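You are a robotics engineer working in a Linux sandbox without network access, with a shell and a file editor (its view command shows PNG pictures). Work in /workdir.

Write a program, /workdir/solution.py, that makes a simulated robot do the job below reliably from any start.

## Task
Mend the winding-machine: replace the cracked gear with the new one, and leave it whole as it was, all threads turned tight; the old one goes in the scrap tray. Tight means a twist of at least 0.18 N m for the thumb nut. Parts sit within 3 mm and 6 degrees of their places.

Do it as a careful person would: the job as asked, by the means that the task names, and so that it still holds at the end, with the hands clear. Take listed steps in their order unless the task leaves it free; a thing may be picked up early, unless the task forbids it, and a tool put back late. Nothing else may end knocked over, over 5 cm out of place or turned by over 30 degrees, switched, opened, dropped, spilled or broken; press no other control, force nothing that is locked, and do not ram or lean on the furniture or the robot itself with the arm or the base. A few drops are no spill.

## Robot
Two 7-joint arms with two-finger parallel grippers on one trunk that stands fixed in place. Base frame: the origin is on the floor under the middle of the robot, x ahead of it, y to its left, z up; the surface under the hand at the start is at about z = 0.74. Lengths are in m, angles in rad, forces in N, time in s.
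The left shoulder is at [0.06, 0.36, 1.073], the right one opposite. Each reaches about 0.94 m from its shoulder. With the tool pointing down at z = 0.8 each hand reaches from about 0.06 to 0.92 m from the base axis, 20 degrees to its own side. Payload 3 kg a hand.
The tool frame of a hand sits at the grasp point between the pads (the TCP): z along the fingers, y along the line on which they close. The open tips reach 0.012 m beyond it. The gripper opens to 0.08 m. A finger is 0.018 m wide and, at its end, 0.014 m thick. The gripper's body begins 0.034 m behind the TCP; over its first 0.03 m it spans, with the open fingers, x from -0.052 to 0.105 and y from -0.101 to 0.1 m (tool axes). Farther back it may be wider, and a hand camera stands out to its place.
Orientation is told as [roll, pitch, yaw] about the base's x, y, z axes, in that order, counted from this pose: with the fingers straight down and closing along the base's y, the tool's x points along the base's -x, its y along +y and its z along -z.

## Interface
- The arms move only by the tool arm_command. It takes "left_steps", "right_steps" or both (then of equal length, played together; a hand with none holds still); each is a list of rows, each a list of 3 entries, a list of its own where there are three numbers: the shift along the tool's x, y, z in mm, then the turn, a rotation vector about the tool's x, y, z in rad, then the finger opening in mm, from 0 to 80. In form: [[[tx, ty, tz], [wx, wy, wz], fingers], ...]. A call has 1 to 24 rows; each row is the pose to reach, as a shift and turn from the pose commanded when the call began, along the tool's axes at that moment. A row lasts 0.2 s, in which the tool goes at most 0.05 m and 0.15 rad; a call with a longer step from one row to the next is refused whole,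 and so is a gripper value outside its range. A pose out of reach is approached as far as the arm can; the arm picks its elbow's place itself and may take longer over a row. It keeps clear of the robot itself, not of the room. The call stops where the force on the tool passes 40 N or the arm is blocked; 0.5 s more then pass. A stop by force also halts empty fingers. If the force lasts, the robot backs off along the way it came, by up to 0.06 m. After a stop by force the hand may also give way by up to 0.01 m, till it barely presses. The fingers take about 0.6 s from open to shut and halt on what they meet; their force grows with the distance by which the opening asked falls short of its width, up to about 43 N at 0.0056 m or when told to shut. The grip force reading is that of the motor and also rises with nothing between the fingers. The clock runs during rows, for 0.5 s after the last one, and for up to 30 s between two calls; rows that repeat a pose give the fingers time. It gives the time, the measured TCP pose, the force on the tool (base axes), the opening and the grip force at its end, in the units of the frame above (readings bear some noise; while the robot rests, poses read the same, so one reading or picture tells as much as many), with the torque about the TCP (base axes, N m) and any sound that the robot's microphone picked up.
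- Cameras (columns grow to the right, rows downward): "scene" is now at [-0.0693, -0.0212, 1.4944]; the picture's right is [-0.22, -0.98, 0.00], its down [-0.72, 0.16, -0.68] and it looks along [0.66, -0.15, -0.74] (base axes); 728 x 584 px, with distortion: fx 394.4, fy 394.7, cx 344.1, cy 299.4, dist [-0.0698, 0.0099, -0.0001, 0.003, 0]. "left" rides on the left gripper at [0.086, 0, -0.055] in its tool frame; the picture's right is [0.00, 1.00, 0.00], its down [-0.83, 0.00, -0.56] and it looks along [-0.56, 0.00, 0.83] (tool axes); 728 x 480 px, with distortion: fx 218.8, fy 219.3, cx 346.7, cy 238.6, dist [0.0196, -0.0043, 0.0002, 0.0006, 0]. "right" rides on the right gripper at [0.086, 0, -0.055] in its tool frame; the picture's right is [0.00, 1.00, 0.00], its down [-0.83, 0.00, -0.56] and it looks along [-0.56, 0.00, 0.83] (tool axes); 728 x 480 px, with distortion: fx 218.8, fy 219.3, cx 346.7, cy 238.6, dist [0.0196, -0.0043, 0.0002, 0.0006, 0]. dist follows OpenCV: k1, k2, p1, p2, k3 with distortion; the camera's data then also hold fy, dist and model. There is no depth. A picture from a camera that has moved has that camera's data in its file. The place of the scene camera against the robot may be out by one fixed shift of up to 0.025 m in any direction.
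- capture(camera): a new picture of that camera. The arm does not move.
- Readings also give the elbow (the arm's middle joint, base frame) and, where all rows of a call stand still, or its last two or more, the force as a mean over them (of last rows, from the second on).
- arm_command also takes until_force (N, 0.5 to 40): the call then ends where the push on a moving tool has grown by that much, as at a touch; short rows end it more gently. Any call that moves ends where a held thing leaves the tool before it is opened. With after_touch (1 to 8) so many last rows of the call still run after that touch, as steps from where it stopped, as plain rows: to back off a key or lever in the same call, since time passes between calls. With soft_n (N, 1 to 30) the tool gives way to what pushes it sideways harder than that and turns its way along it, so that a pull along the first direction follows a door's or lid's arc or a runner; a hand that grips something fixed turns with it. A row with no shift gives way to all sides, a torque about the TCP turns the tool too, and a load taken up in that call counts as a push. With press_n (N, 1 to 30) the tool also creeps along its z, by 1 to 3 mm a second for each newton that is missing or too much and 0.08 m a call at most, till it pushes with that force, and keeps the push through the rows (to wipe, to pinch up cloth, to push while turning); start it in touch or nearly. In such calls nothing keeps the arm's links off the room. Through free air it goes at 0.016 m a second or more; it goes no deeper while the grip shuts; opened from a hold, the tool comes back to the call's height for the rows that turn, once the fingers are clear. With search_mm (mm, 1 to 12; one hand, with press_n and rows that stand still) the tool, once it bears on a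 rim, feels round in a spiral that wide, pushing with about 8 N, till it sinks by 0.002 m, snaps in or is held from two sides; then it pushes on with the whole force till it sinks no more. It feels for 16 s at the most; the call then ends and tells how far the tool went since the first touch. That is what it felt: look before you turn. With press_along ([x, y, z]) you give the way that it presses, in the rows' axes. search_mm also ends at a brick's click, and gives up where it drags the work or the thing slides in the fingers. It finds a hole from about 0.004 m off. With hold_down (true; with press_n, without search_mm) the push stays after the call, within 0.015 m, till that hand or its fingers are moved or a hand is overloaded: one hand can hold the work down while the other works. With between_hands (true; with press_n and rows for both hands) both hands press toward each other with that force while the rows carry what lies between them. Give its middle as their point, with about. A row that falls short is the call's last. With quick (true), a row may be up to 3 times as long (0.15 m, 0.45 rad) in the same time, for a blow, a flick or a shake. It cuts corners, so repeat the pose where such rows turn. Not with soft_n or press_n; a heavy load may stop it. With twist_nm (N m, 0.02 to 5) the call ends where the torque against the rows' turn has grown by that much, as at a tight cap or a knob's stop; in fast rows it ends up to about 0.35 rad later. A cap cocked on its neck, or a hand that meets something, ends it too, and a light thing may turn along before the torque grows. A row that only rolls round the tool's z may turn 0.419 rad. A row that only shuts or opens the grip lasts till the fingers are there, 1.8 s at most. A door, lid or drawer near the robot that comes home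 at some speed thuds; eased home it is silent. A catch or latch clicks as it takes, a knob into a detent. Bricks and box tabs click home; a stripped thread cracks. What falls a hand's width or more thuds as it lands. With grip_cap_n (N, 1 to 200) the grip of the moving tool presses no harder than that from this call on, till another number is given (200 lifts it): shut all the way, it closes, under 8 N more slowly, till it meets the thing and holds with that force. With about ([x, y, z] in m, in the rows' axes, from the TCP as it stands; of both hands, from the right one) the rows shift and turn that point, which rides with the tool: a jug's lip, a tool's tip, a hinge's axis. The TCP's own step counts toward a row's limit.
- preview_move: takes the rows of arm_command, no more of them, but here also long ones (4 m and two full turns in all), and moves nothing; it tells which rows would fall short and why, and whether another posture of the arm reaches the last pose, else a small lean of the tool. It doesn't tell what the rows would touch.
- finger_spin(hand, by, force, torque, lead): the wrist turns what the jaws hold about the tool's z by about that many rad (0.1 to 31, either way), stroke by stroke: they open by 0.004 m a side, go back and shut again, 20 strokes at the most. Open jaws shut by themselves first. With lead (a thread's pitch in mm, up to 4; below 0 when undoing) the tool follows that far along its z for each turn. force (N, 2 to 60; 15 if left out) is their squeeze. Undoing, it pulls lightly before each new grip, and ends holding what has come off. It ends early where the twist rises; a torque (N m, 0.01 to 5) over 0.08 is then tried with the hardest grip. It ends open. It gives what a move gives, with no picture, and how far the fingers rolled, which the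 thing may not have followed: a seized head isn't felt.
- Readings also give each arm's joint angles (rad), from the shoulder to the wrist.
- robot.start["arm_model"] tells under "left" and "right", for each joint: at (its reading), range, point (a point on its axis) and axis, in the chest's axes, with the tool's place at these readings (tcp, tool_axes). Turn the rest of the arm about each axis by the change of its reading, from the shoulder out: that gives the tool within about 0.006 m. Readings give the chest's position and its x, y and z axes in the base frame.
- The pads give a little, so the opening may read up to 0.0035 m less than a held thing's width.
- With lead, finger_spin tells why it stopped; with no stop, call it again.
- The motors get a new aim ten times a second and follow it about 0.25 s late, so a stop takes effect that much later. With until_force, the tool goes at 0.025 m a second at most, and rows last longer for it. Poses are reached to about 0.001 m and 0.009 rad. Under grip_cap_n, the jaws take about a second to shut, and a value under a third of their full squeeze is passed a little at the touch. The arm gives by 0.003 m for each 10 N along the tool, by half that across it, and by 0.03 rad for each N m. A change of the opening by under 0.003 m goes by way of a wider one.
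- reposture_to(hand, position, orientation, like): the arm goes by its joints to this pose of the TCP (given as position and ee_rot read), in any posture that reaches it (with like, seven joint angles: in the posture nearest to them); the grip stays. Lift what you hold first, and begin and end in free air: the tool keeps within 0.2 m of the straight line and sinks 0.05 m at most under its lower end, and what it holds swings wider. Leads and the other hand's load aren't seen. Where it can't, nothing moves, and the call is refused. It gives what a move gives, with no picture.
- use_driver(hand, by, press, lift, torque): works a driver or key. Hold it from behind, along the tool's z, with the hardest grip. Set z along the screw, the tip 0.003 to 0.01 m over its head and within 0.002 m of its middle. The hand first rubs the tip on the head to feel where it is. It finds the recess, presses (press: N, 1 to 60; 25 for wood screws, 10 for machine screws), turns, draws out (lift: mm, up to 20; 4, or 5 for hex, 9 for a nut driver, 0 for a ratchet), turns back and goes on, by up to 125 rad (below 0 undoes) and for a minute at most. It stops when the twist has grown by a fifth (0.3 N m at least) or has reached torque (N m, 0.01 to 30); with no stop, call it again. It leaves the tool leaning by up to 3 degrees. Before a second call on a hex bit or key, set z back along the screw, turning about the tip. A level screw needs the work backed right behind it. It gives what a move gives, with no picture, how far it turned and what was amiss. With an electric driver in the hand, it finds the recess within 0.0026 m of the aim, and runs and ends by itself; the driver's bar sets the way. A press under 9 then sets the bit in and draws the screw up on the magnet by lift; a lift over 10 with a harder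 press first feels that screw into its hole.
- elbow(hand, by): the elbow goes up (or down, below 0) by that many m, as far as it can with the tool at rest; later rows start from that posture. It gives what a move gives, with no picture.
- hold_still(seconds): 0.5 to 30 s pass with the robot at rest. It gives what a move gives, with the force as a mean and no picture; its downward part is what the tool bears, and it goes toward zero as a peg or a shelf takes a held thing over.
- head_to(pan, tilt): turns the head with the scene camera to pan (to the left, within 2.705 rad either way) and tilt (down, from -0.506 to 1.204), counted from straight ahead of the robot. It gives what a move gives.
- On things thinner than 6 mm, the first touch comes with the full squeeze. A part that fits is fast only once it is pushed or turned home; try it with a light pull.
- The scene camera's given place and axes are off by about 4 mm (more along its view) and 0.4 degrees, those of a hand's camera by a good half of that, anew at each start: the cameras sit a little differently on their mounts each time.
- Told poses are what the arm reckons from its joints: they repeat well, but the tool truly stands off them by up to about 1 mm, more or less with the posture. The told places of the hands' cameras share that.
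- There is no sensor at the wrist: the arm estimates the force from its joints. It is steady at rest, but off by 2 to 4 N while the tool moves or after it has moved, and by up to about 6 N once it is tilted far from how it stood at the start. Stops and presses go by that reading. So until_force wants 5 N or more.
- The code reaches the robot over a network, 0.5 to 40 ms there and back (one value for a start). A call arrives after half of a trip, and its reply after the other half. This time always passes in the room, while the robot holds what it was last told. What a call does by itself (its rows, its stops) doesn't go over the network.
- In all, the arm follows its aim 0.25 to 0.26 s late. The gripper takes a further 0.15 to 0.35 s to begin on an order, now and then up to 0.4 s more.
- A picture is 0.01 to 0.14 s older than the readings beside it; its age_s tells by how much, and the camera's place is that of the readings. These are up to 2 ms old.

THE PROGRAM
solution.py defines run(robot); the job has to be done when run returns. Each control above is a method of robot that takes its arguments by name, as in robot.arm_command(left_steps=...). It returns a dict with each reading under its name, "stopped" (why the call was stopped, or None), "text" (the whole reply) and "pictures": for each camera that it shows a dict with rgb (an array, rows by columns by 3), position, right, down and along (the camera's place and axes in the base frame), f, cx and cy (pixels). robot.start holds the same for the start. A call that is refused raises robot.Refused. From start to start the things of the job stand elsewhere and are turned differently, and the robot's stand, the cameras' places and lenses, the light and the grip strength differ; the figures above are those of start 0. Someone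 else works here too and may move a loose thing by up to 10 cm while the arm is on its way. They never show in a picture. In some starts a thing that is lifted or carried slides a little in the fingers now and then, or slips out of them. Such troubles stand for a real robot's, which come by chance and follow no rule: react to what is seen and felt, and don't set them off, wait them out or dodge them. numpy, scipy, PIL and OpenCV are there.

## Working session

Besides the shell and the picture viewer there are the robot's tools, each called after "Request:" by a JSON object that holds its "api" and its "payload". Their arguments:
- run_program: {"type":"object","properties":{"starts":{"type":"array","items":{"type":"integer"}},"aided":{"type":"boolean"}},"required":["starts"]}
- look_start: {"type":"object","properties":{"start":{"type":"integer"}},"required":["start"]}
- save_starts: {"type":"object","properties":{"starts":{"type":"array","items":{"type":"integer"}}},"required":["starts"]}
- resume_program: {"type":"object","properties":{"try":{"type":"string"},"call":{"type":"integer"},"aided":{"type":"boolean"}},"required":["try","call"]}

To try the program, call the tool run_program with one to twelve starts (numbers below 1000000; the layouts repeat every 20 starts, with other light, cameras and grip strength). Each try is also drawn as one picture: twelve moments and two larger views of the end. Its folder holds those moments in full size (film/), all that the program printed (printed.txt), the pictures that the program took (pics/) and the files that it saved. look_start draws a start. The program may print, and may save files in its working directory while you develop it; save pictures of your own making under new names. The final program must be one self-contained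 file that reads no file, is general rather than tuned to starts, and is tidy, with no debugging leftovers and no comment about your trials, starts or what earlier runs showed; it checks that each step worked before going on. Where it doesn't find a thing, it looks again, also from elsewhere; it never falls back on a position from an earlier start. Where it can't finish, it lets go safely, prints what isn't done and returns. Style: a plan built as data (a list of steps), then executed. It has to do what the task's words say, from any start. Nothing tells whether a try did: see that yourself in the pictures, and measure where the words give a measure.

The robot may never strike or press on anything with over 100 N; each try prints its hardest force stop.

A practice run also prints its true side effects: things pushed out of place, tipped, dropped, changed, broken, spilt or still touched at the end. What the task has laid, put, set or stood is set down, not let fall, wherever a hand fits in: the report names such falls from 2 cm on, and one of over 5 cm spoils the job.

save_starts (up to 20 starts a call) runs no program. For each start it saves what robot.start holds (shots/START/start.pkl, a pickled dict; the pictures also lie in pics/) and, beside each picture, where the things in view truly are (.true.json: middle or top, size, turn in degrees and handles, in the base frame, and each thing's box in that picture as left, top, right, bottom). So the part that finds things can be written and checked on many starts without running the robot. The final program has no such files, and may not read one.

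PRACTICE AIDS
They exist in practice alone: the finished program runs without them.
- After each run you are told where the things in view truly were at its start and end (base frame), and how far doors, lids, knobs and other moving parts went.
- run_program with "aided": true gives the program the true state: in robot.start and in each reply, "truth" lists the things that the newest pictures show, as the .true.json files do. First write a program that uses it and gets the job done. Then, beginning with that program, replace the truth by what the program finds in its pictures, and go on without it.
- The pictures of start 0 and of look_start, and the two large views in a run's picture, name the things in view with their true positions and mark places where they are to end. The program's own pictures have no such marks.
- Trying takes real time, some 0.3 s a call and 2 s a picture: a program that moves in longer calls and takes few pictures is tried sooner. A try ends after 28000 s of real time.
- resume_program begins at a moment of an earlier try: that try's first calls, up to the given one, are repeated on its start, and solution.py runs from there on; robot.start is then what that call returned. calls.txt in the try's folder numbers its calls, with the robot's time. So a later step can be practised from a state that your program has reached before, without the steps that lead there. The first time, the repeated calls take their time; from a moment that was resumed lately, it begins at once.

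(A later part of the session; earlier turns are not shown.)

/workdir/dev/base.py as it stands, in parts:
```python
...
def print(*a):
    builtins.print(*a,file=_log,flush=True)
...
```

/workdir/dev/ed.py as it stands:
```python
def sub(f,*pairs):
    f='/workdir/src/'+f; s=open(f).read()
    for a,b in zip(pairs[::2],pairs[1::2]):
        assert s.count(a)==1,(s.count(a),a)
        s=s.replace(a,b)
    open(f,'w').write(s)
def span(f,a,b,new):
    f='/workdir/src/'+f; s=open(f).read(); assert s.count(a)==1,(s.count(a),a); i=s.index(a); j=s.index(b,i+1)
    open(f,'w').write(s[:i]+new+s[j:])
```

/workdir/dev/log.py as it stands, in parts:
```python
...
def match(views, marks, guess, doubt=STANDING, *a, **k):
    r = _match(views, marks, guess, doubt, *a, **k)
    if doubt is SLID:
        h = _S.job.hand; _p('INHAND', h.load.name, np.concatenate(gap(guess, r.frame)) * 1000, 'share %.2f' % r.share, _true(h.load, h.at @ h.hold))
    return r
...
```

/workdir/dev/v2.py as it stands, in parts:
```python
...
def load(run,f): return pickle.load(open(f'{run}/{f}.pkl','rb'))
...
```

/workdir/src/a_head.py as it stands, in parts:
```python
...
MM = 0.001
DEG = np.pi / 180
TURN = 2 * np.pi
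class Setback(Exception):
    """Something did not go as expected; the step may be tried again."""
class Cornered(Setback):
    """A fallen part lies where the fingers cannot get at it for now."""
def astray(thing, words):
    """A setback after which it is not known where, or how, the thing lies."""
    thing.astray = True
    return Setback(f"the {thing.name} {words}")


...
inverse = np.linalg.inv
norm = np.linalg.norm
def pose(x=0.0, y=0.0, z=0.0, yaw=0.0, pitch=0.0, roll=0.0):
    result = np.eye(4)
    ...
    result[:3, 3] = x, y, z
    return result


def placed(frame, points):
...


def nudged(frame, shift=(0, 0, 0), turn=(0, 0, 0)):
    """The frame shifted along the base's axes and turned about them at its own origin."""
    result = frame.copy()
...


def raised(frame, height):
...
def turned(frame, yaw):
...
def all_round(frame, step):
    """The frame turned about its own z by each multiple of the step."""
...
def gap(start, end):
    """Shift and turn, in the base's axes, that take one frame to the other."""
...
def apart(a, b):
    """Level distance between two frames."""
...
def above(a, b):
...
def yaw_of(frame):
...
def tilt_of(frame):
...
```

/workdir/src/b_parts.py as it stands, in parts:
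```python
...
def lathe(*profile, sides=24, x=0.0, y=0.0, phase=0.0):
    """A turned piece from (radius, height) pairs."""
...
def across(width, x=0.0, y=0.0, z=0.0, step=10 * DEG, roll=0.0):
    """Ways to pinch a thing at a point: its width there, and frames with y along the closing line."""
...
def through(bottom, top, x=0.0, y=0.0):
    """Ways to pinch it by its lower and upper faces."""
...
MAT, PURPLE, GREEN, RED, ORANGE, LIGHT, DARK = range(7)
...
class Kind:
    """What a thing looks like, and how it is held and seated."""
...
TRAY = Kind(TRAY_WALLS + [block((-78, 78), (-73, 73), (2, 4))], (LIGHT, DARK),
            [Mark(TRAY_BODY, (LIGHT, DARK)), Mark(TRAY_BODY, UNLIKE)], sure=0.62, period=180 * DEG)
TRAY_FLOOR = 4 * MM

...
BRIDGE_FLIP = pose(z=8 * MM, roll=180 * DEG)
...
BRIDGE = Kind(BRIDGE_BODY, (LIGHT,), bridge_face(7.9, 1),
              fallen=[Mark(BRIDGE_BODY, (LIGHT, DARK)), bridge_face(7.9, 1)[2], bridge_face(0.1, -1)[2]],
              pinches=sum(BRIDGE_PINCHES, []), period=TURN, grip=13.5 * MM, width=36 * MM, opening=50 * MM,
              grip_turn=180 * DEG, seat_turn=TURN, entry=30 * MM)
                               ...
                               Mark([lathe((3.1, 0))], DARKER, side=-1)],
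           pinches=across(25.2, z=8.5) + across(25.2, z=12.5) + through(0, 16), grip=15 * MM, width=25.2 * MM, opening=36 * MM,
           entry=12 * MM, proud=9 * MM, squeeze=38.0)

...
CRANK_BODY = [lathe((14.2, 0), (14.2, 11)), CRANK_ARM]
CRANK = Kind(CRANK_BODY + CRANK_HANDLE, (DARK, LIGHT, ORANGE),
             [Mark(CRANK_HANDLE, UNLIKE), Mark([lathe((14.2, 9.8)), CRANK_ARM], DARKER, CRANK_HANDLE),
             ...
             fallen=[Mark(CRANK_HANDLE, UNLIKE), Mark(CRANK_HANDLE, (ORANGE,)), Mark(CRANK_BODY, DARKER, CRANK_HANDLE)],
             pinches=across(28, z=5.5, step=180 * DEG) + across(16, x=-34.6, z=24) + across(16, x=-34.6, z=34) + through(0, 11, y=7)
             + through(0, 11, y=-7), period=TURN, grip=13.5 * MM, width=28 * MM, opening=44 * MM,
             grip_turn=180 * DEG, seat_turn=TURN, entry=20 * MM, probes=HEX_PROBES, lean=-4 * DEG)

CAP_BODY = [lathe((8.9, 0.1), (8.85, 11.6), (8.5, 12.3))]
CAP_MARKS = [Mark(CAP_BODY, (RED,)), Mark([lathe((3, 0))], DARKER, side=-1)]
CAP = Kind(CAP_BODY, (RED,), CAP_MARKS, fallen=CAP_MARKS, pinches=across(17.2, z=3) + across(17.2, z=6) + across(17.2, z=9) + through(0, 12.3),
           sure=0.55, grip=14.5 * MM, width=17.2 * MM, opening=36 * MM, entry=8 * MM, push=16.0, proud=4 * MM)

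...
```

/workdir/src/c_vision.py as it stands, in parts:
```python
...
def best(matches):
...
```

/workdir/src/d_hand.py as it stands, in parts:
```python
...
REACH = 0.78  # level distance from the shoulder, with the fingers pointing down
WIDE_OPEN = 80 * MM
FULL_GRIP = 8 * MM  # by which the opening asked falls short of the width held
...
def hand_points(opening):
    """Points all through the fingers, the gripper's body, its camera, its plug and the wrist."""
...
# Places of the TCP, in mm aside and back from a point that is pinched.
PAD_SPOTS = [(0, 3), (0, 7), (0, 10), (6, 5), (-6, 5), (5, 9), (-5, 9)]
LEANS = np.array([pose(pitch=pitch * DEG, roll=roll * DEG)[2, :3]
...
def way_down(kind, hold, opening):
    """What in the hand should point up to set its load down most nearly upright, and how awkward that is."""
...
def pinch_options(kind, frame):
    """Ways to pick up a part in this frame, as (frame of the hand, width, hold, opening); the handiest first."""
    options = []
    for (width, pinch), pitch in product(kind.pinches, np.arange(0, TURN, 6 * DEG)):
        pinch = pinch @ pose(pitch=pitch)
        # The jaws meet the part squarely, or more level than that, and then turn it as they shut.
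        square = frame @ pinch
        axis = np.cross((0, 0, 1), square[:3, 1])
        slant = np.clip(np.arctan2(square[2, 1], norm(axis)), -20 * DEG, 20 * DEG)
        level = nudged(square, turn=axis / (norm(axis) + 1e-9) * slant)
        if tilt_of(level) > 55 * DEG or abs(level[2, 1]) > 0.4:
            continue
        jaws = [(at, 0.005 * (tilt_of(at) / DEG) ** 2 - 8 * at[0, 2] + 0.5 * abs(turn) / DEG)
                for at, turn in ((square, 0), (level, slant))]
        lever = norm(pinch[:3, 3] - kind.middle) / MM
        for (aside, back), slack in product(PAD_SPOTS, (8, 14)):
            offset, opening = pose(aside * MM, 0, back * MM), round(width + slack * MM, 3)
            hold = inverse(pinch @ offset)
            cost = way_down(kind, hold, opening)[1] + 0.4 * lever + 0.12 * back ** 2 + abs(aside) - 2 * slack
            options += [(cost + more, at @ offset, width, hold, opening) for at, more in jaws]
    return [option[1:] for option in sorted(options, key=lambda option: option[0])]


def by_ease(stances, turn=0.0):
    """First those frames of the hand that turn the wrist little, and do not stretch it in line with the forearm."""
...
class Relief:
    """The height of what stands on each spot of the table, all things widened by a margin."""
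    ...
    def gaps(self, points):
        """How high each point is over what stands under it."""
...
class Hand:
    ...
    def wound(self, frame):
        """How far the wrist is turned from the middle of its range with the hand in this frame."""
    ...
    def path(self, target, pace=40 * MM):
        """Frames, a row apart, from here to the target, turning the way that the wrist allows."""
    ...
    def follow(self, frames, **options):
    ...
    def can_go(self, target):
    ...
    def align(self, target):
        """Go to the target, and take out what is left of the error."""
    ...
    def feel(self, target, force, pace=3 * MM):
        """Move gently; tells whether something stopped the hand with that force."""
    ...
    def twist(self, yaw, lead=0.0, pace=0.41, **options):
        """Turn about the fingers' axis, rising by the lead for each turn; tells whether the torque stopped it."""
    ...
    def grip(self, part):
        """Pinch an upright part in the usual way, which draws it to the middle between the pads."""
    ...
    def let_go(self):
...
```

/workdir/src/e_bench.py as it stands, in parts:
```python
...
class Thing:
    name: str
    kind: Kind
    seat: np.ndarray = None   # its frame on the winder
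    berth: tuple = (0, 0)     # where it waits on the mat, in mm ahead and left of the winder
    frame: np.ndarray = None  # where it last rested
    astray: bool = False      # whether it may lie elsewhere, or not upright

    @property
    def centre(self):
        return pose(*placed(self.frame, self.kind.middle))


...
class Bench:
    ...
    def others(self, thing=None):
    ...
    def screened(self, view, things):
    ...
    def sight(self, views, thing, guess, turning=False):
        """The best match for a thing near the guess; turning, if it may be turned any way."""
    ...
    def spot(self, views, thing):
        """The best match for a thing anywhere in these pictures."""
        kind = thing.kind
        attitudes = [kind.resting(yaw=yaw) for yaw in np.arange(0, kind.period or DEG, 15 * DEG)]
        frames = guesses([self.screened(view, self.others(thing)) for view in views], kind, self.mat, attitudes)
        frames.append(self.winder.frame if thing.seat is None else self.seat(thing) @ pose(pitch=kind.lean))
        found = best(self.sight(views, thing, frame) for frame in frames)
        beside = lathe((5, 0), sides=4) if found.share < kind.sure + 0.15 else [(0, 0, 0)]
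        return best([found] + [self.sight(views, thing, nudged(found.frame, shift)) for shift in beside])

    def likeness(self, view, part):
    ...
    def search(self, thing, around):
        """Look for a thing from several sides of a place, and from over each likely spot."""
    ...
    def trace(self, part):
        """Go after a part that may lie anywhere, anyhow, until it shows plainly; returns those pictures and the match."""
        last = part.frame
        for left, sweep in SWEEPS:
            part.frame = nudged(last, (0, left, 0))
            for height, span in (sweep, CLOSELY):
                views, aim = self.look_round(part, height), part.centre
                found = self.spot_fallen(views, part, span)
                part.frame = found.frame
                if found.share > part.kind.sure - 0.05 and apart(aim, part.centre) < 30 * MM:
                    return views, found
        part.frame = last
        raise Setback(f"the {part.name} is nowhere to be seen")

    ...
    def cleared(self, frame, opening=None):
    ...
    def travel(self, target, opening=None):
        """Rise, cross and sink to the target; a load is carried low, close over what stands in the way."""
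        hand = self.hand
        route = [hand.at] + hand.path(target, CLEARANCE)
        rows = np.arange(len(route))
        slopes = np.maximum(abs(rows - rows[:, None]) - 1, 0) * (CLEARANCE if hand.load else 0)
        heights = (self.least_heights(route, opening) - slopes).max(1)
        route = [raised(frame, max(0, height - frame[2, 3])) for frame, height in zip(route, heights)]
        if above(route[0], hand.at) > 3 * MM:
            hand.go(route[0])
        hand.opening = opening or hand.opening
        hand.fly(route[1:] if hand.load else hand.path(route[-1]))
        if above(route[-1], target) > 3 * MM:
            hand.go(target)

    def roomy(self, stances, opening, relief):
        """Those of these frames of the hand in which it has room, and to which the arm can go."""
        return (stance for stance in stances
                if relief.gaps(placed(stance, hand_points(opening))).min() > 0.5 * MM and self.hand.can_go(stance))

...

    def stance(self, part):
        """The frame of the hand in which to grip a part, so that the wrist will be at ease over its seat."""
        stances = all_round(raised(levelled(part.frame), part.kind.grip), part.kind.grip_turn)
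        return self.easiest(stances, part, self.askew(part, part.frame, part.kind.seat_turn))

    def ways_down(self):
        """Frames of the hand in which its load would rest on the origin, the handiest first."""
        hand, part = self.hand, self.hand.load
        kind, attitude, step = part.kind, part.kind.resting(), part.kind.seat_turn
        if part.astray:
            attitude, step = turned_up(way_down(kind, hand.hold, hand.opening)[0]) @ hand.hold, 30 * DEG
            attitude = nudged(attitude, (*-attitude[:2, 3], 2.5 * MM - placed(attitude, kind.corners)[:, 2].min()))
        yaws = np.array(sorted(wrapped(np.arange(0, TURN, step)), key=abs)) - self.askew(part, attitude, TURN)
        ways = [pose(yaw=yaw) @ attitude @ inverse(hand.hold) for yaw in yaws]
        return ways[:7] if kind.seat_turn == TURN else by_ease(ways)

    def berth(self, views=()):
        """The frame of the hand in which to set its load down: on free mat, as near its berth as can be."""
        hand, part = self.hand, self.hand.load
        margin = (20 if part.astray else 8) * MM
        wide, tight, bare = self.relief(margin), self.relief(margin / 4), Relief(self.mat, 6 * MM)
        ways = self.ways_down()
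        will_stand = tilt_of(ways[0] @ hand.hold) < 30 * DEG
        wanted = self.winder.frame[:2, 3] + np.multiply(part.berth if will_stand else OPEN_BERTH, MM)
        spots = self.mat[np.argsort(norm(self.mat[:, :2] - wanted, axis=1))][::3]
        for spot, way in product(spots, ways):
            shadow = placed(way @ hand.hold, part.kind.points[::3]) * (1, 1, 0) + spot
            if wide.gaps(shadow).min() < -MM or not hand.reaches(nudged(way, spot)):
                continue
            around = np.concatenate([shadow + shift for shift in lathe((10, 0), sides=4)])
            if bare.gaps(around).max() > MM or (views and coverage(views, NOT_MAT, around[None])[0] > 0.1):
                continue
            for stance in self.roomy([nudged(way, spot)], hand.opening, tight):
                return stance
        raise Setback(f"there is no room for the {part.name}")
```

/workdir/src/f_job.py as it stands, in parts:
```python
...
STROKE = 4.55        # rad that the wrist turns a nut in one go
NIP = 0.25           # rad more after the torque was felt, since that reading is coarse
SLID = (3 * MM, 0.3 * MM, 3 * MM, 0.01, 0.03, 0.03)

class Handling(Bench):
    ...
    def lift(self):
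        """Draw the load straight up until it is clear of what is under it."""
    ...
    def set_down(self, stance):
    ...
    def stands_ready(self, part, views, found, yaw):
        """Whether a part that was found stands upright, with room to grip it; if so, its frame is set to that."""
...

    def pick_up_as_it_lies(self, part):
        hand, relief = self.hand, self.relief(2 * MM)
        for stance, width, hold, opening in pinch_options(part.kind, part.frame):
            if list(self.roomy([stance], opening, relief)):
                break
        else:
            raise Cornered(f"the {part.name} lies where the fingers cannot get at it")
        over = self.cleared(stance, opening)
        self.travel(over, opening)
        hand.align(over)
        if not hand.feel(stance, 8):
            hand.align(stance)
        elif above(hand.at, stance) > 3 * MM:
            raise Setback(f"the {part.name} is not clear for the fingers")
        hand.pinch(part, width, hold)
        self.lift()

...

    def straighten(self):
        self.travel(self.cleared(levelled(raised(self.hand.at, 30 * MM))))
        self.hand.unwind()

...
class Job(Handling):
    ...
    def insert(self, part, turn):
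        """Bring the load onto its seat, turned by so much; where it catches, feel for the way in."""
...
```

```bash
cd /workdir; grep -c preview runs/016_start19/calls.txt; grep -n preview runs/016_start19/calls.txt | awk 'NR%200==1' | cut -c1-250 | head; sed -n 1,3p runs/016_start19/calls.txt | cut -c1-250; echo; awk '$1>=335 && $1<=352' runs/016_start125/log.txt | grep -v '\. [rl] ' | cut -c1-150;  awk '$1>=335 && $1<=352' runs/016_start51/log.txt | grep -v '\. [rl] ' | cut -c1-150; grep -h 'SIGHT scrap' runs/016_*/log.txt | awk '$1>100' | grep -o 'share [0-9.]*' | sort | uniq -c | tr '\n' ' '
```

```text
74
17:17 36.3 s preview_move
1 2.0 s arm_command
2 3.3 s arm_command
3 4.3 s head_to

 340.2    PIC 31 right
 340.2    SIGHT bridge (362.7 -200.9 751.1 y89.3 t0.0) moved [-0.3  0.1  0.3] share 0.98 ERR [-0.3  0.1  0.1] yaw 0.3 tilt 0
 340.2  > scrap cracked gear
 343.9    PIC 32 right
 343.9    SIGHT scrap tray (555.3 140.1 751.3 y90.0 t0.0) moved [0.5 0.5 0.4] share 0.58 ERR [-4.7  5.1  0.3] yaw -30.0 tilt 0
 343.9    > search scrap tray
 344.7      PIC 33 right
 344.7      SIGHT scrap tray (554.8 130.0 750.8 y89.9 t0.0) moved [-0.2 -1.   0. ] share 0.53 ERR [-5.2 -5.  -0.2] yaw 29.9 tilt 0
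 344.7      SIGHT scrap tray (535.6 130.0 750.8 y89.9 t0.0) moved [-3.4 -1.  -0. ] share 0.36 ERR [-24.4  -5.   -0.2] yaw 29.9 tilt 0
 344.7      SIGHT scrap tray (573.2 123.8 750.8 y165.5 t0.0) moved [-1.8  0.8 -0. ] share 0.18 ERR [ 13.2 -11.2  -0.2] yaw -14.5 tilt 0
 344.7      SIGHT scrap tray (492.6 130.1 750.8 y89.9 t0.0) moved [ 1.6 -0.9  0. ] share 0.25 ERR [-67.4  -4.9  -0.2] yaw 29.9 tilt 0
 344.7      SIGHT scrap tray (538.6 -200.5 751.1 y0.4 t0.1) moved [ 4.1 -0.5  0. ] share 0.25 ERR [ -21.4 -335.5    0.1] yaw 0.4 tilt 0
 344.7      SIGHT scrap tray (557.8 130.0 750.8 y89.9 t0.0) moved [-2.  0.  0.] share 0.38 ERR [-2.2 -5.  -0.2] yaw 29.9 tilt 0
 344.7      SIGHT scrap tray (554.8 140.1 751.3 y89.9 t0.0) moved [0.1 5.1 0.5] share 0.64 ERR [-5.2  5.1  0.3] yaw 29.9 tilt 0
 344.7      SIGHT scrap tray (554.8 130.0 750.8 y89.9 t0.0) moved [5. 0. 0.] share 0.53 ERR [-5.2 -5.  -0.2] yaw 29.9 tilt 0
 344.7      SIGHT scrap tray (554.8 127.0 750.8 y89.9 t0.0) moved [-0.   2.  -0.1] share 0.40 ERR [-5.2 -8.  -0.2] yaw 29.9 tilt 0
 346.6    PIC 34 right
 346.6    SIGHT scrap tray (554.5 140.4 751.6 y89.9 t0.0) moved [-0.3  0.4  0.3] share 0.65 ERR [-5.5  5.4  0.6] yaw 29.9 tilt 0
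 346.6    > take_hold cracked gear
 349.6      PIC 35 right
 349.6      SIGHT cracked gear (534.6 -169.6 769.3 y0.0 t0.1) moved [-0.1  0.5  0.2] share 0.76 ERR [-0.4  0.4  0.3] yaw 0.0 tilt 0
 339.8    PIC 30 right
 339.8    SIGHT bridge (363.5 -151.0 751.0 y89.7 t0.0) moved [ 0.5 -0.   0. ] share 0.99 ERR [ 0.5 -0.  -0. ] yaw -0.3 tilt 0
 339.8  > scrap cracked gear
 343.6    PIC 31 right
 343.6    SIGHT scrap tray (555.0 190.6 751.4 y89.9 t0.0) moved [0.2 0.5 0.4] share 0.62 ERR [-5.   5.6  0.4] yaw 29.9 tilt 0
 343.6    > search scrap tray
 344.4      PIC 32 right
 344.4      SIGHT scrap tray (555.2 179.8 751.0 y89.9 t0.0) moved [ 0.2 -1.2 -0. ] share 0.53 ERR [-4.8 -5.2 -0. ] yaw 29.9 tilt 0
 344.4      SIGHT scrap tray (536.1 179.9 751.0 y89.9 t0.0) moved [-2.9 -1.1  0. ] share 0.34 ERR [-23.9  -5.1  -0. ] yaw 29.9 tilt 0
 344.4      SIGHT scrap tray (491.0 180.1 751.0 y89.6 t0.0) moved [ 0.  -0.9  0. ] share 0.23 ERR [-69.   -4.9  -0. ] yaw 29.6 tilt 0
 344.4      SIGHT scrap tray (571.8 179.9 750.9 y90.1 t0.0) moved [-3.2 -1.1 -0.1] share 0.29 ERR [11.8 -5.1 -0.1] yaw -29.9 tilt 0
 344.4      SIGHT scrap tray (539.2 -151.6 751.1 y-0.1 t0.1) moved [ 5.2 -1.2  0. ] share 0.21 ERR [ -20.8 -336.6    0.1] yaw -0.1 tilt 0
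 344.4      SIGHT scrap tray (557.9 179.8 751.0 y89.9 t0.0) moved [-2.2  0.   0. ] share 0.37 ERR [-2.1 -5.2 -0. ] yaw 29.9 tilt 0
 344.4      SIGHT scrap tray (555.2 179.8 751.0 y89.9 t0.0) moved [ 0. -5. -0.] share 0.53 ERR [-4.8 -5.2 -0. ] yaw 29.9 tilt 0
 344.4      SIGHT scrap tray (555.2 179.8 751.0 y89.9 t0.0) moved [5. 0. 0.] share 0.53 ERR [-4.8 -5.2 -0. ] yaw 29.9 tilt 0
 344.4      SIGHT scrap tray (555.2 177.0 751.0 y89.9 t0.0) moved [-0.   2.2  0. ] share 0.40 ERR [-4.8 -8.  -0. ] yaw 29.9 tilt 0
 346.4      PIC 33 right
 346.4      SIGHT scrap tray (554.7 180.2 750.9 y89.9 t0.0) moved [-0.3 -0.8 -0.1] share 0.55 ERR [-5.3 -4.8 -0.1] yaw 29.9 tilt 0
 346.4      SIGHT scrap tray (535.7 180.2 750.9 y89.9 t0.0) moved [-3.3 -0.8 -0. ] share 0.35 ERR [-24.3  -4.8  -0.1] yaw 29.9 tilt 0
 346.4      SIGHT scrap tray (554.7 166.9 750.6 y89.9 t0.0) moved [ 3.7  1.9 -0.4] share 0.48 ERR [ -5.3 -18.1  -0.4] yaw 29.9 tilt 0
 346.4      SIGHT scrap tray (571.8 173.8 750.9 y167.0 t0.0) moved [-3.2  0.8 -0. ] share 0.18 ERR [ 11.8 -11.2  -0.1] yaw -13.0 tilt 0
 346.4      SIGHT scrap tray (539.1 -154.8 751.1 y-2.2 t0.1) moved [ 5.1 -4.4  0. ] share 0.23 ERR [ -20.9 -339.8    0.1] yaw -2.2 tilt 0
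 346.4      SIGHT scrap tray (557.7 180.3 750.8 y90.0 t0.0) moved [-2.  0. -0.] share 0.39 ERR [-2.3 -4.7 -0.2] yaw 30.0 tilt 0
 346.4      SIGHT scrap tray (554.8 190.1 751.0 y89.9 t0.0) moved [0.  4.9 0.2] share 0.63 ERR [-5.2  5.1  0. ] yaw 29.9 tilt 0
 346.4      SIGHT scrap tray (554.7 180.3 750.7 y89.9 t0.0) moved [ 5.   0.  -0.1] share 0.55 ERR [-5.3 -4.7 -0.3] yaw 29.9 tilt 0
 346.4      SIGHT scrap tray (554.7 177.5 750.7 y89.9 t0.0) moved [-0.   2.3 -0.1] share 0.41 ERR [-5.3 -7.5 -0.3] yaw 29.9 tilt 0
 348.3    PIC 34 right
 348.3    SIGHT scrap tray (555.0 190.1 751.5 y89.9 t0.0) moved [0.3 0.  0.5] share 0.63 ERR [-5.   5.1  0.5] yaw 29.9 tilt 0
 348.3    > take_hold cracked gear
 351.2      PIC 35 right
 351.2      SIGHT cracked gear (533.8 -120.5 769.1 y-0.2 t0.0) moved [-0.3 -0.1 -0.1] share 0.77 ERR [-0.2 -0.5  0.1] yaw -0.2 tilt 0
      2 share 0.18       1 share 0.21       2 share 0.23       2 share 0.25       1 share 0.29       1 share 0.34       1 share 0.35       1 share 0.36       1 share 0.37       1 share 0.38       1 share 0.39       2 share 0.40       1 share 0.41       1 share 0.48       5 share 0.53       2 share 0.55       1 share 0.58       2 share 0.62       5 share 0.63       6 share 0.64       1 share 0.65       1 share 0.67       1 share 0.77       4 share 0.83       1 share 0.84       1 share 0.85       2 share 0.90       3 share 0.91       1 share 0.95 
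```

```bash
cd /workdir; awk '/> tighten first/,/> fit second/' runs/016_start122/log.txt | grep '\. r' | sed 's/  */ /g; s/ q \[[^]]*\]//; s/stopped in row/ROW/; s/(right hand): the torque//' | cut -c1-175 | tail -22
```

```text
 511.8 . r 1 [-0. 0. 0.] 0.00 17.2 {'grip_cap_n': 38.0} -> [ 583.9 -250.8 807.7] [ 0.1 0.3 176.7] w24.7 g31 f [ 1.3 -1.5 2.2] tz 0.04 
 514.7 . r 12 [-0. 0. 0.7] 4.55 17.2 {'twist_nm': 0.35} -> [ 584.4 -251.3 806.8] [ -0.1 -0.3 -84.5] w24.7 g32 f [ 4.5 -2.5 0.3] tz 0.22 
 516.1 . r 1 [-0. 0. -0.] -0.00 36.0 -> [ 584.3 -251.3 806.7] [ -0.1 -0.2 -84.7] w35.7 g0 f [ 1.8 -0.6 -1.5] tz 0.16 
 519.0 . r 12 [-0. 0. -0.] -4.55 36.0 -> [ 583.7 -250. 806.5] [ 0.1 0.3 177.1] w35.7 g0 f [ 1.2 2.5 -1.1] tz 0.14 
 520.2 . r 1 [ 0. 0. -0.] 0.00 17.2 {'grip_cap_n': 38.0} -> [ 583.8 -250.7 806.3] [ 0.1 0.3 176.4] w25.2 g28 f [ 1.9 -2.9 -0.9] tz 0.19 
 523.1 . r 12 [-0. 0. 0.] 4.55 17.2 {'twist_nm': 0.35} -> [ 584.3 -251.3 805.9] [ 0.1 -0.3 -84.3] w25.2 g27 f [ 3.7 -2.4 -1.6] tz 0.1 
 524.5 . r 1 [-0. 0. -0.] 0.00 36.0 -> [ 584.3 -251.3 805.9] [ 0.1 -0.3 -84.5] w36.2 g0 f [ 1.4 0.2 -2.1] tz 0.09 
 526.8 . r 9 [-0. 0. -0.] -3.38 36.0 -> [ 584.3 -250.3 805.9] [ 0. 0.1 110.4] w36.2 g0 f [ 0.9 0.4 -2.2] tz 0.1 
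 528.0 . r 1 [-0. -0. -0.] -0.00 17.2 {'grip_cap_n': 38.0} -> [ 583.8 -250.5 806.3] [ 0. 0. 109.6] w24.9 g32 f [ 2.6 -0.4 -3. ] tz 0.07 
 533.3 . r 23 [-0. 0. 0.] 2.20 17.2 {'twist_nm': 0.35} -> [ 584.2 -251. 806.3] [-0.1 -0.2 13.6] w24.7 g31 f [ 0.2 -0.6 0.5] tz -0.12 ROW 19  grew by the amount asked; the comm
 534.5 . r 1 [-0. 0. -0.] -0.00 36.0 -> [ 584.2 -250.7 806.3] [-0.1 -0.2 14. ] w35.7 g0 f [ 1.8 -0.7 -1.4] tz 0.03 
 536.2 . r 5 [-0. 0. -0.] -1.89 36.0 -> [ 583.9 -251.5 806.6] [ -0.2 0. 122.5] w35.7 g0 f [ 1.4 0.9 -1. ] tz 0.08 
 537.4 . r 1 [-0. 0. -0.] 0.00 17.2 {'grip_cap_n': 38.0} -> [ 584.1 -251.3 806.6] [ -0.2 0. 122.5] w25.3 g27 f [ 2.6 1.9 -0.5] tz 0.05 
 539.6 . r 23 [-0. 0. 0.] 2.20 17.2 {'twist_nm': 0.35} -> [ 583.9 -251.2 806.5] [ 0. -0.1 95.9] w24.8 g26 f [2.2 1.2 0.6] tz -0.02 ROW 6  grew by the amount asked; the command
 541.3 . r 6 [-0. 0. 0.] 0.25 17.2 -> [ 583.9 -250.9 806.5] [ 0. -0.2 82.4] w25.4 g28 f [ 0.9 0.8 -1.5] tz 0.42 
 542.8 . r 1 [-0. -0. -0.] -0.00 36.0 -> [ 583.9 -250.9 806.5] [ 0.1 -0.2 82.2] w36.4 g0 f [-0.4 -0.5 -1.3] tz 0.14 
 544.0 . r 3 [-0. 0. -0.] -0.85 36.0 -> [ 583.9 -251.4 806.8] [ -0.2 -0.1 131.3] w36.4 g0 f [ 1.1 0.6 -2.2] tz 0.05 
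 545.9 . r 1 [-0. 0. -0.] -0.00 17.2 {'grip_cap_n': 38.0} -> [ 584.2 -251.4 806.8] [ 0. 0. 131.1] w24.9 g31 f [ 2.2 1.7 -0.7] tz 0.04 
 546.9 . r 23 [-0. 0. 0.] 2.20 17.2 {'twist_nm': 0.35} -> [ 584.1 -251.3 806.8] [ 0. -0.1 124.2] w24.8 g32 f [ 1.7 1. -0.2] tz -0.09 ROW 3  grew by the amount asked; the comma
 548.0 . r 1 [-0. 0. -0.] -0.00 36.0 -> [ 584.1 -251.3 806.8] [ 0. -0.1 124.8] w35.7 g0 f [ 1.4 -1.2 -0.7] tz 0.08 
 548.8 . r 1 [ -0.1 0. -29. ] 0.00 36.0 -> [ 584.1 -251.6 835. ] [ 0. -0.1 124.7] w35.7 g0 f [ 2.4 0.1 -0.1] tz 0.15 
 552.8 . r 17 [-57.6 -94.9 -65.5] 2.18 36.0 -> [ 629.1 -149.9 901.3] [ 0. -0.1 0. ] w35.7 g0 f [ 2.1 -0.2 -1.6] tz 0.21 
```

```bash
cd /workdir; python - <<'E'
import glob,pickle,collections,re
for d in sorted(glob.glob('runs/016_*')+glob.glob('runs/013_*')):
    S={}
    for f in sorted(glob.glob(d+'/p0[0-3]*.pkl')):
        for t in pickle.load(open(f,'rb'))['truth']:
            if 'size' in t and t['name'] in('scrap tray','winder base','project board'): S.setdefault(t['name'],(t['size'],t.get('centre')))
    sh=[re.search(r'share ([\d.]+) ERR (\[.*\])',l).groups() for l in open(d+'/log.txt') if 'SIGHT scrap' in l and 'ERR' in l and float(l.split()[0])>100]
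    print(d[5:],S.get('scrap tray'),sh[0] if sh else '',sh[-1] if sh else '')
E
python - <<'E'
import cv2,numpy as np
a=[cv2.imread(f'/workdir/runs/{p}.png') for p in ('016_start125/p032','016_start26/p030')]
cv2.imwrite('/workdir/v/a.png',np.hstack(a))
E
grep -n -B1 'SIGHT scrap' runs/016_start26/log.txt | tail -6 | cut -c1-120
```

```text
013_start21 ([0.14, 0.15], None) ('0.88', '[ 0.2 -0.   0.8]') ('0.82', '[ 0.3 -0.2  0.9]')
013_start23 ([0.14, 0.15], None) ('0.58', '[-4.8  5.6  0.8]') ('0.64', '[-5.2  5.8  1.2]')
013_start26 ([0.14, 0.15], None)  
013_start31 ([0.14, 0.15], None) ('0.64', '[-4.2  4.4  0.6]') ('0.64', '[-4.6  4.6  0.9]')
013_start32 ([0.14, 0.15], None)  
013_start34 ([0.14, 0.15], None) ('0.82', '[1.6 0.5 0.5]') ('0.66', '[1.6 0.3 1.3]')
013_start35 ([0.14, 0.15], None) ('0.86', '[0.4 0.6 0.6]') ('0.87', '[0.2 0.4 0.7]')
013_start37 ([0.14, 0.15], None)  
013_start38 ([0.14, 0.15], None) ('0.88', '[0.7 0.3 0.3]') ('0.91', '[1.1 1.1 0.3]')
013_start39 ([0.14, 0.15], None) ('0.89', '[ 1.1 -0.4  0.4]') ('0.88', '[ 1.2 -0.5  0.5]')
013_start51 ([0.14, 0.15], None) ('0.81', '[ 0.4 -0.3  0.5]') ('0.83', '[ 0.2 -0.2  0.6]')
013_start52 ([0.14, 0.15], None) ('0.83', '[ 0.6 -1.3  0.7]') ('0.89', '[ 0.4 -0.5 -0. ]')
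016_start120 ([0.14, 0.15], None) ('0.64', '[-4.4  4.5  0.2]') ('0.63', '[-4.9  4.8  0.3]')
016_start121 ([0.14, 0.15], None) ('0.64', '[-5.7  4.6 -0.1]') ('0.64', '[-5.5  4.5 -0. ]')
016_start122 ([0.14, 0.15], None) ('0.67', '[-4.5  5.5 -0.6]') ('0.64', '[-5.1  4.7 -1. ]')
016_start123 ([0.14, 0.15], None) ('0.63', '[-4.9  5.3  0.4]') ('0.63', '[-5.1  5.6  0.8]')
016_start125 ([0.14, 0.15], None) ('0.58', '[-4.7  5.1  0.3]') ('0.64', '[-4.9  5.5  1. ]')
016_start19 ([0.14, 0.15], None) ('0.83', '[ 0.7 -0.4  0.3]') ('0.84', '[ 0.4 -0.3  0.4]')
016_start26 ([0.14, 0.15], None) ('0.77', '[-0.   0.8 -1.7]') ('0.85', '[-0.2  1.1 -2.4]')
016_start32 ([0.14, 0.15], None) ('0.91', '[ 1.1 -0.1  0.4]') ('0.90', '[ 0.9  0.2 -0.1]')
016_start34 ([0.14, 0.15], None) ('0.83', '[1.6 1.2 0.5]') ('0.83', '[1.4 0.6 0.5]')
016_start37 ([0.14, 0.15], None) ('0.91', '[ 1.8 -0.3  0.8]') ('0.95', '[ 0.8  1.  -0.6]')
016_start51 ([0.14, 0.15], None) ('0.62', '[-5.   5.6  0.4]') ('0.62', '[-4.8  5.5  0.9]')
016_start52 ([0.14, 0.15], None) ('0.91', '[ 0.5 -1.   0.9]') ('0.90', '[0.5 0.1 0.2]')
--
300- 347.9    PIC 31 left
301: 347.9    SIGHT scrap tray (660.0 285.8 749.3 y-0.0 t0.1) moved [ 0.2 -0.8 -0.7] share 0.77 ERR [-0.   0.8 -1.7] yaw
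--
322- 371.8    PIC 33 left
323: 371.8    SIGHT scrap tray (659.8 286.1 748.6 y-0.0 t0.2) moved [-0.1  0.3 -0.7] share 0.85 ERR [-0.2  1.1 -2.4] yaw
```

View /workdir/v/a.png

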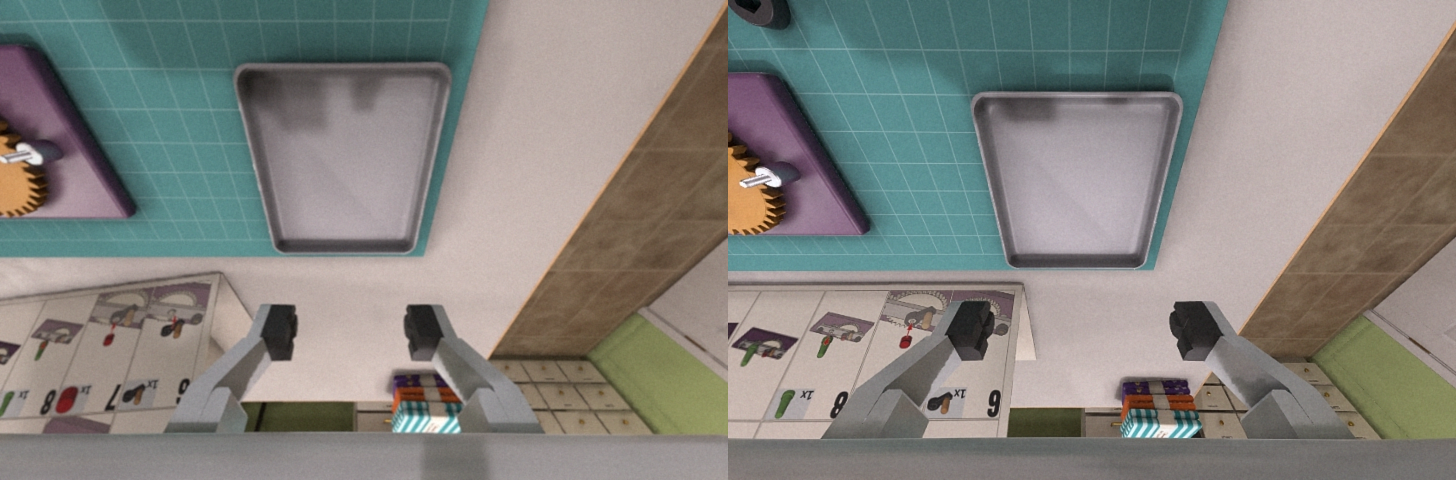

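```bash
cd /workdir; cat dev/ed.py; python - <<'E'
import sys; sys.path.insert(0,'dev')
from ed import *
sub('src/e_bench.py',
'''        beside = lathe((5, 0), sides=4) if found.share < kind.sure + 0.15 else [(0, 0, 0)]
        return best([found] + [self.sight(views, thing, nudged(found.frame, shift)) for shift in beside])
''','''        rivals = [found.frame, turned(found.frame, 90 * DEG)]
        if found.share < kind.sure + 0.15:
            rivals += [nudged(found.frame, shift) for shift in lathe((5, 0), sides=4)]
        return best([found] + [self.sight(views, thing, rival) for rival in rivals])
''',
'''2.5 * MM - placed(attitude, kind.corners)[:, 2].min()''','''-placed(attitude, kind.corners)[:, 2].min()''',
'''            for stance in self.roomy([nudged(way, spot)], hand.opening, tight):
                return stance
''','''            if self.has_room(raised(nudged(way, spot), 3 * MM), hand.opening, tight):
                return nudged(way, spot)
''',
'''    astray: bool = False      # whether it may lie elsewhere, or not upright
''','''    astray: bool = False      # whether it may lie elsewhere, or not upright
    misses: int = 0           # pinches in a row that have not picked it up as it lay
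''',
'''"""Go after a part that may lie anywhere, anyhow, until it shows plainly; returns those pictures and the match."""''',
'''"""Go after a part that may lie anywhere, anyhow, until it shows plainly; returns pictures and match."""''')
span('src/e_bench.py','    def roomy(','    def stance(','''    def has_room(self, stance, opening, relief):
        """Whether the hand fits into this frame, and the arm can go there."""
        return relief.gaps(placed(stance, hand_points(opening))).min() > 0 and self.hand.can_go(stance)

    def easiest(self, stances, part, turn=0.0):
        """Of these frames of the hand, the least turned one in which it has room around the part."""
        relief = self.relief(2 * MM, but=part)
        for stance in by_ease(stances, turn):
            if self.has_room(stance, part.kind.opening, relief):
                return stance
        raise astray(part, "leaves no room for the hand")

''')
E
grep -n 'def stance' -B3 -A3 src/e_bench.py; cat dev/t19.py
```

```text
def sub(f,*pairs):
    f='/workdir/src/'+f; s=open(f).read()
    for a,b in zip(pairs[::2],pairs[1::2]):
        assert s.count(a)==1,(s.count(a),a)
        s=s.replace(a,b)
    open(f,'w').write(s)
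def span(f,a,b,new):
    f='/workdir/src/'+f; s=open(f).read(); assert s.count(a)==1,(s.count(a),a); i=s.index(a); j=s.index(b,i+1)
    open(f,'w').write(s[:i]+new+s[j:])
296-            return stance
297-        raise astray(part, "leaves no room for the hand")
298-
299:    def stance(self, part):
300-        """The frame of the hand in which to grip a part, so that the wrist will be at ease over its seat."""
301-        stances = all_round(raised(levelled(part.frame), part.kind.grip), part.kind.grip_turn)
302-        return self.easiest(stances, part, self.askew(part, part.frame, part.kind.seat_turn))
import sys; A=sys.argv[1:]; sys.argv=sys.argv[:1]
exec(open('dev/t18.py').read())
for a in A:
    r,name,k=a.split(':'); n=pics(r,'FALLEN '+name)[int(k)]; trial(r,range(n-3,n+1),name,.14)Traceback (most recent call last):
  File "<stdin>", line 3, in <module>
  File "/workdir/dev/ed.py", line 2, in sub
    f='/workdir/src/'+f; s=open(f).read()
                           ~~~~^^^
FileNotFoundError: [Errno 2] No such file or directory: '/workdir/src/src/e_bench.py'
```

```bash
cd /workdir; python - <<'E'
import sys; sys.path.insert(0,'dev')
from ed import *
sub('e_bench.py',
'''        beside = lathe((5, 0), sides=4) if found.share < kind.sure + 0.15 else [(0, 0, 0)]
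        return best([found] + [self.sight(views, thing, nudged(found.frame, shift)) for shift in beside])
''','''        rivals = [found.frame, turned(found.frame, 90 * DEG)]
        if found.share < kind.sure + 0.15:
            rivals += [nudged(found.frame, shift) for shift in lathe((5, 0), sides=4)]
        return best([found] + [self.sight(views, thing, rival) for rival in rivals])
''',
'''2.5 * MM - placed(attitude, kind.corners)[:, 2].min()''','''-placed(attitude, kind.corners)[:, 2].min()''',
'''            for stance in self.roomy([nudged(way, spot)], hand.opening, tight):
                return stance
''','''            if self.has_room(raised(nudged(way, spot), 3 * MM), hand.opening, tight):
                return nudged(way, spot)
''',
'''    astray: bool = False      # whether it may lie elsewhere, or not upright
''','''    astray: bool = False      # whether it may lie elsewhere, or not upright
    misses: int = 0           # pinches in a row that have not picked it up as it lay
''',
'''"""Go after a part that may lie anywhere, anyhow, until it shows plainly; returns those pictures and the match."""''',
'''"""Go after a part that may lie anywhere, anyhow, until it shows plainly; returns pictures and match."""''')
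span('e_bench.py','    def roomy(','    def stance(','''    def has_room(self, stance, opening, relief):
        """Whether the hand fits into this frame, and the arm can go there."""
        return relief.gaps(placed(stance, hand_points(opening))).min() > 0 and self.hand.can_go(stance)

    def easiest(self, stances, part, turn=0.0):
        """Of these frames of the hand, the least turned one in which it has room around the part."""
        relief = self.relief(2 * MM, but=part)
        for stance in by_ease(stances, turn):
            if self.has_room(stance, part.kind.opening, relief):
                return stance
        raise astray(part, "leaves no room for the hand")

''')
sub('b_parts.py','sure=0.62, period=180 * DEG)\nTRAY_FLOOR','sure=0.58, period=180 * DEG)\nTRAY_FLOOR',
'''through(0, 16), grip=15 * MM, width=25.2 * MM, opening=36 * MM,
           entry=12 * MM,''','''through(0, 16), grip=15 * MM, width=25.2 * MM,
           opening=36 * MM, entry=12 * MM,''',
'''pinches=across(28, z=5.5, step=180 * DEG) + across(16, x=-34.6, z=24) + across(16, x=-34.6, z=34) + through(0, 11, y=7)
             + through(0, 11, y=-7), period=TURN, grip=13.5 * MM, width=28 * MM, opening=44 * MM,
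''','''pinches=CRANK_PINCHES, period=TURN, grip=13.5 * MM, width=28 * MM, opening=44 * MM,
''',
'''CRANK = Kind(''','''CRANK_PINCHES = (across(28, z=5.5, step=180 * DEG) + across(16, x=-34.6, z=24) + across(16, x=-34.6, z=34)
                 + through(0, 11, y=7) + through(0, 11, y=-7))
CRANK = Kind(''',
'''CAP = Kind(CAP_BODY, (RED,), CAP_MARKS, fallen=CAP_MARKS, pinches=across''','''CAP = Kind(CAP_BODY, (RED,), CAP_MARKS, fallen=CAP_MARKS,
           pinches=across''')
sub('d_hand.py','PAD_SPOTS = [(0, 3),','PAD_SPOTS = [(0, 0), (0, 3),',
'WIDE_OPEN = 80 * MM','SHUT, WIDE_OPEN = 2 * MM, 80 * MM')
span('d_hand.py','''        # The jaws meet the part squarely''','''    return [option[1:]''','''        square, lever = frame @ pinch, norm(pinch[:3, 3] - kind.middle) / MM
        axis = np.cross((0, 0, 1), square[:3, 1])
        slant = np.arctan2(square[2, 1], norm(axis))
        # The jaws meet the part squarely, or more level than that, and then turn it as they shut.
        for turn in {np.clip(slant, -most * DEG, most * DEG) for most in (0, 18, 36)}:
            jaws = nudged(square, turn=axis / (norm(axis) + 1e-9) * turn)
            if tilt_of(jaws) > 55 * DEG or abs(slant - turn) > 30 * DEG:
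                continue
            strain = 0.005 * (tilt_of(jaws) / DEG) ** 2 - 8 * jaws[0, 2] + 0.5 * abs(turn) / DEG + 0.4 * lever
            for (aside, back), slack in product(PAD_SPOTS, (8, 14)):
                offset, opening = pose(aside * MM, 0, back * MM), round(width + slack * MM, 3)
                hold, near_tip = inverse(pinch @ offset), back + abs(np.sin(turn)) * width / 2 / MM
                if near_tip < 11:
                    cost = strain + way_down(kind, hold, opening)[1] + 0.12 * near_tip ** 2 + abs(aside) - 2 * slack
                    options.append((cost, jaws @ offset, width, hold, opening))
''')
sub('f_job.py','NIP = 0.25 ','NIP = 0.35 ',
'''        hand = self.hand
        hand.let_go()
        hand.twist(-hand.wound(hand.at) - stroke / 2)
        hand.grip(nut)
''','''        hand = self.hand
        hand.let_go()
        hand.twist(-hand.wound(hand.at) - stroke / 2)
        hand.pinch(nut, nut.kind.width, hand.hold)
''')
span('f_job.py','    def pick_up_as_it_lies(','    def straighten(','''    def handiest_pinch(self, part):
        relief = self.relief(2 * MM)
        return next((option for option in pinch_options(part.kind, part.frame)
                     if self.has_room(option[0], option[-1], relief)), None)

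    def pick_up_as_it_lies(self, part, stance, width, hold, opening):
        hand, over = self.hand, self.cleared(stance, opening)
        self.travel(over, opening)
        hand.align(over)
        if not hand.feel(stance, 8):
            hand.align(stance)
        elif above(hand.at, stance) > 3 * MM:
            raise Setback(f"the {part.name} is not clear for the fingers")
        hand.pinch(part, width, hold)
        self.lift()

    def way_to_drag(self, part):
        """A frame of the hand whose shut fingertips bear on the part, and a pull toward open ground."""
        points, tips = placed(part.frame, part.kind.points), hand_points(SHUT)
        own, tight, wide = Relief(points, 0), self.relief(2 * MM, but=part), self.relief(20 * MM, but=part)

        def hindrance(pull):
            blocked = -min(0, tight.gaps(points + pull / 2).min(), tight.gaps(points + pull).min())
            return blocked + abs(points[:, 2] - wide.gaps(points + pull) - self.mat[0, 2]).mean()

        spots = sorted(np.random.default_rng(0).permutation(points)[:40], key=lambda at: apart(pose(*at), part.centre))
        for pull, spot in product(sorted(lathe((DRAG / MM, 0), sides=12), key=hindrance)[:3], spots):
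            for stance in by_ease(all_round(pose(*spot), 30 * DEG)):
                gaps = own.gaps(placed(stance, tips))
                sunk = raised(stance, -gaps.min() - 2 * MM)
                if tips[gaps.argmin(), 2] < -10 * MM and all(self.has_room(at, SHUT, tight)
                                                             for at in (sunk, nudged(sunk, pull))):
                    return sunk, pull
        raise Cornered(f"the {part.name} lies where the fingers cannot get at it")

    def drag(self, part):
        hand, (stance, pull) = self.hand, self.way_to_drag(part)
        self.travel(self.cleared(stance, SHUT), SHUT)
        hand.align(raised(stance, above(hand.at, stance)))
        if hand.feel(raised(stance, -6 * MM), 5, pace=1.5 * MM):
            hand.follow(hand.path(nudged(hand.at, pull), 2 * MM), press_n=4)
            part.frame = nudged(part.frame, pull / 2)

    def retrieve(self, part):
        """Find a part that has gone astray and stand it on the mat, a quarter turn at a time if need be."""
        for _ in range(7):
            last = part.frame
            views, found = self.trace(part)
            if part.kind is BRIDGE:
                # Its faces look alike: take it that it has turned no more than it must, and away from the winder.
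                outward = gap(self.winder.frame, part.frame)[0] * (1, 1, 0)
                up = outward / (norm(outward) + 20 * MM) + (0, 0, 1)
                ways = [way @ flip for way in all_round(part.frame, 180 * DEG) for flip in (pose(), BRIDGE_FLIP)]
                part.frame = max(ways, key=lambda way: way[:3, 2] @ up + way[:3, 0] @ last[:3, 0])
            if self.stands_ready(part, views, found, yaw_of(last)):
                part.astray = False
                return
            pinch = part.misses < 2 and self.handiest_pinch(part)
            if pinch:
                views = [self.screened(view, self.others()) for view in views]
                part.misses += 1
                self.pick_up_as_it_lies(part, *pinch)
                self.set_down(self.berth(views))
                part.misses = 0
            else:
                part.misses = 0
                self.drag(part)
            self.straighten()
        raise Cornered(f"the {part.name} will not stand")

''')
sub('f_job.py','SLID = (','DRAG = 25 * MM       # by which a part is drawn out of a corner in one go\nSLID = (')
E
cat dev/t18.py
```

```text
exec(open('dev/v4.py').read())
import time,sys,os
Hand.can_go=lambda s,t: not -135<yaw_of(t)/DEG<-70
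def trial(r,ns,name,span,centre=None):
    V=[P(r,n) for n in ns]; b=B(V[0]); part=b.things[name]
    T=[t for v in V for t in v.p['truth'] if t['name']==NAMES.get(name,name) and 'centre' in t]
    if not T or T[-1]['centre'][2]<.7: return
    mid=np.mean([v.p['at'][:3,3] for v in V],0) if centre is None else centre
    t=min(T[::-1],key=lambda t:round(norm(np.array(t['centre'])[:2]-mid[:2]),1) if 'nut' in name else 0)
    part.frame=pose(*mid); m=b.spot_fallen(V,part,span); part.frame=m.frame; part.astray=True
    ok=b.stands_ready(part,V,m,0); s='%s %s tilt %.0f/%d sh %.2f stands %s'%(r[4:],name,tilt_of(m.frame)/DEG,t['tilt'],m.share,ok)
    if ok: s+=' z %.1f'%(above(part.frame,b.winder.frame)*1000)
    else:
        t0=time.time(); rel=b.relief(2*MM)
        for k,(st,w,hold,op) in enumerate(pinch_options(part.kind,part.frame)):
            if list(b.roomy([st],op,rel)): break
        else: print(s,'NO PINCH'); return
        up,c=way_down(part.kind,hold,op); h=b.hand; h.load,h.hold,h.opening,h.grasp=part,hold,op,w
        e=b.berth(); E=lambda f:np.round(Rotation.from_matrix(f[:3,:3]).as_euler('xyz')/DEG).astype(int)
        s+=' #%d w%.0f o%.0f tcp%s pick%s place%s resid %.0f at %s %.0fs'%(k,w*1000,op*1000,np.round(inverse(hold)[:3,3]*1000).astype(int),E(st),E(e),tilt_of(e@hold)/DEG,np.round((e@hold-b.winder.frame)[:3,3]*1000).astype(int),time.time()-t0)
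    print(s,flush=True)
if 'real' in sys.argv:
    trial('013_start26',[28,29,30,31,32,33],'second nut',.14,[.537,.036,.76])
    trial('013_start32',[36,37,38,39,40],'bridge',.14,[.52,-.15,.76])
    trial('013_start34',[40,41,42,43],'cracked gear',.14,[.71,.15,.76])
for name in sys.argv[1:]:
    for d in sorted(glob.glob('runs/014_*')):
        r=os.path.basename(d); ns=pics(r,'X near %s'%name)
        if len(ns)==4: trial(r,ns,name,.14)
```

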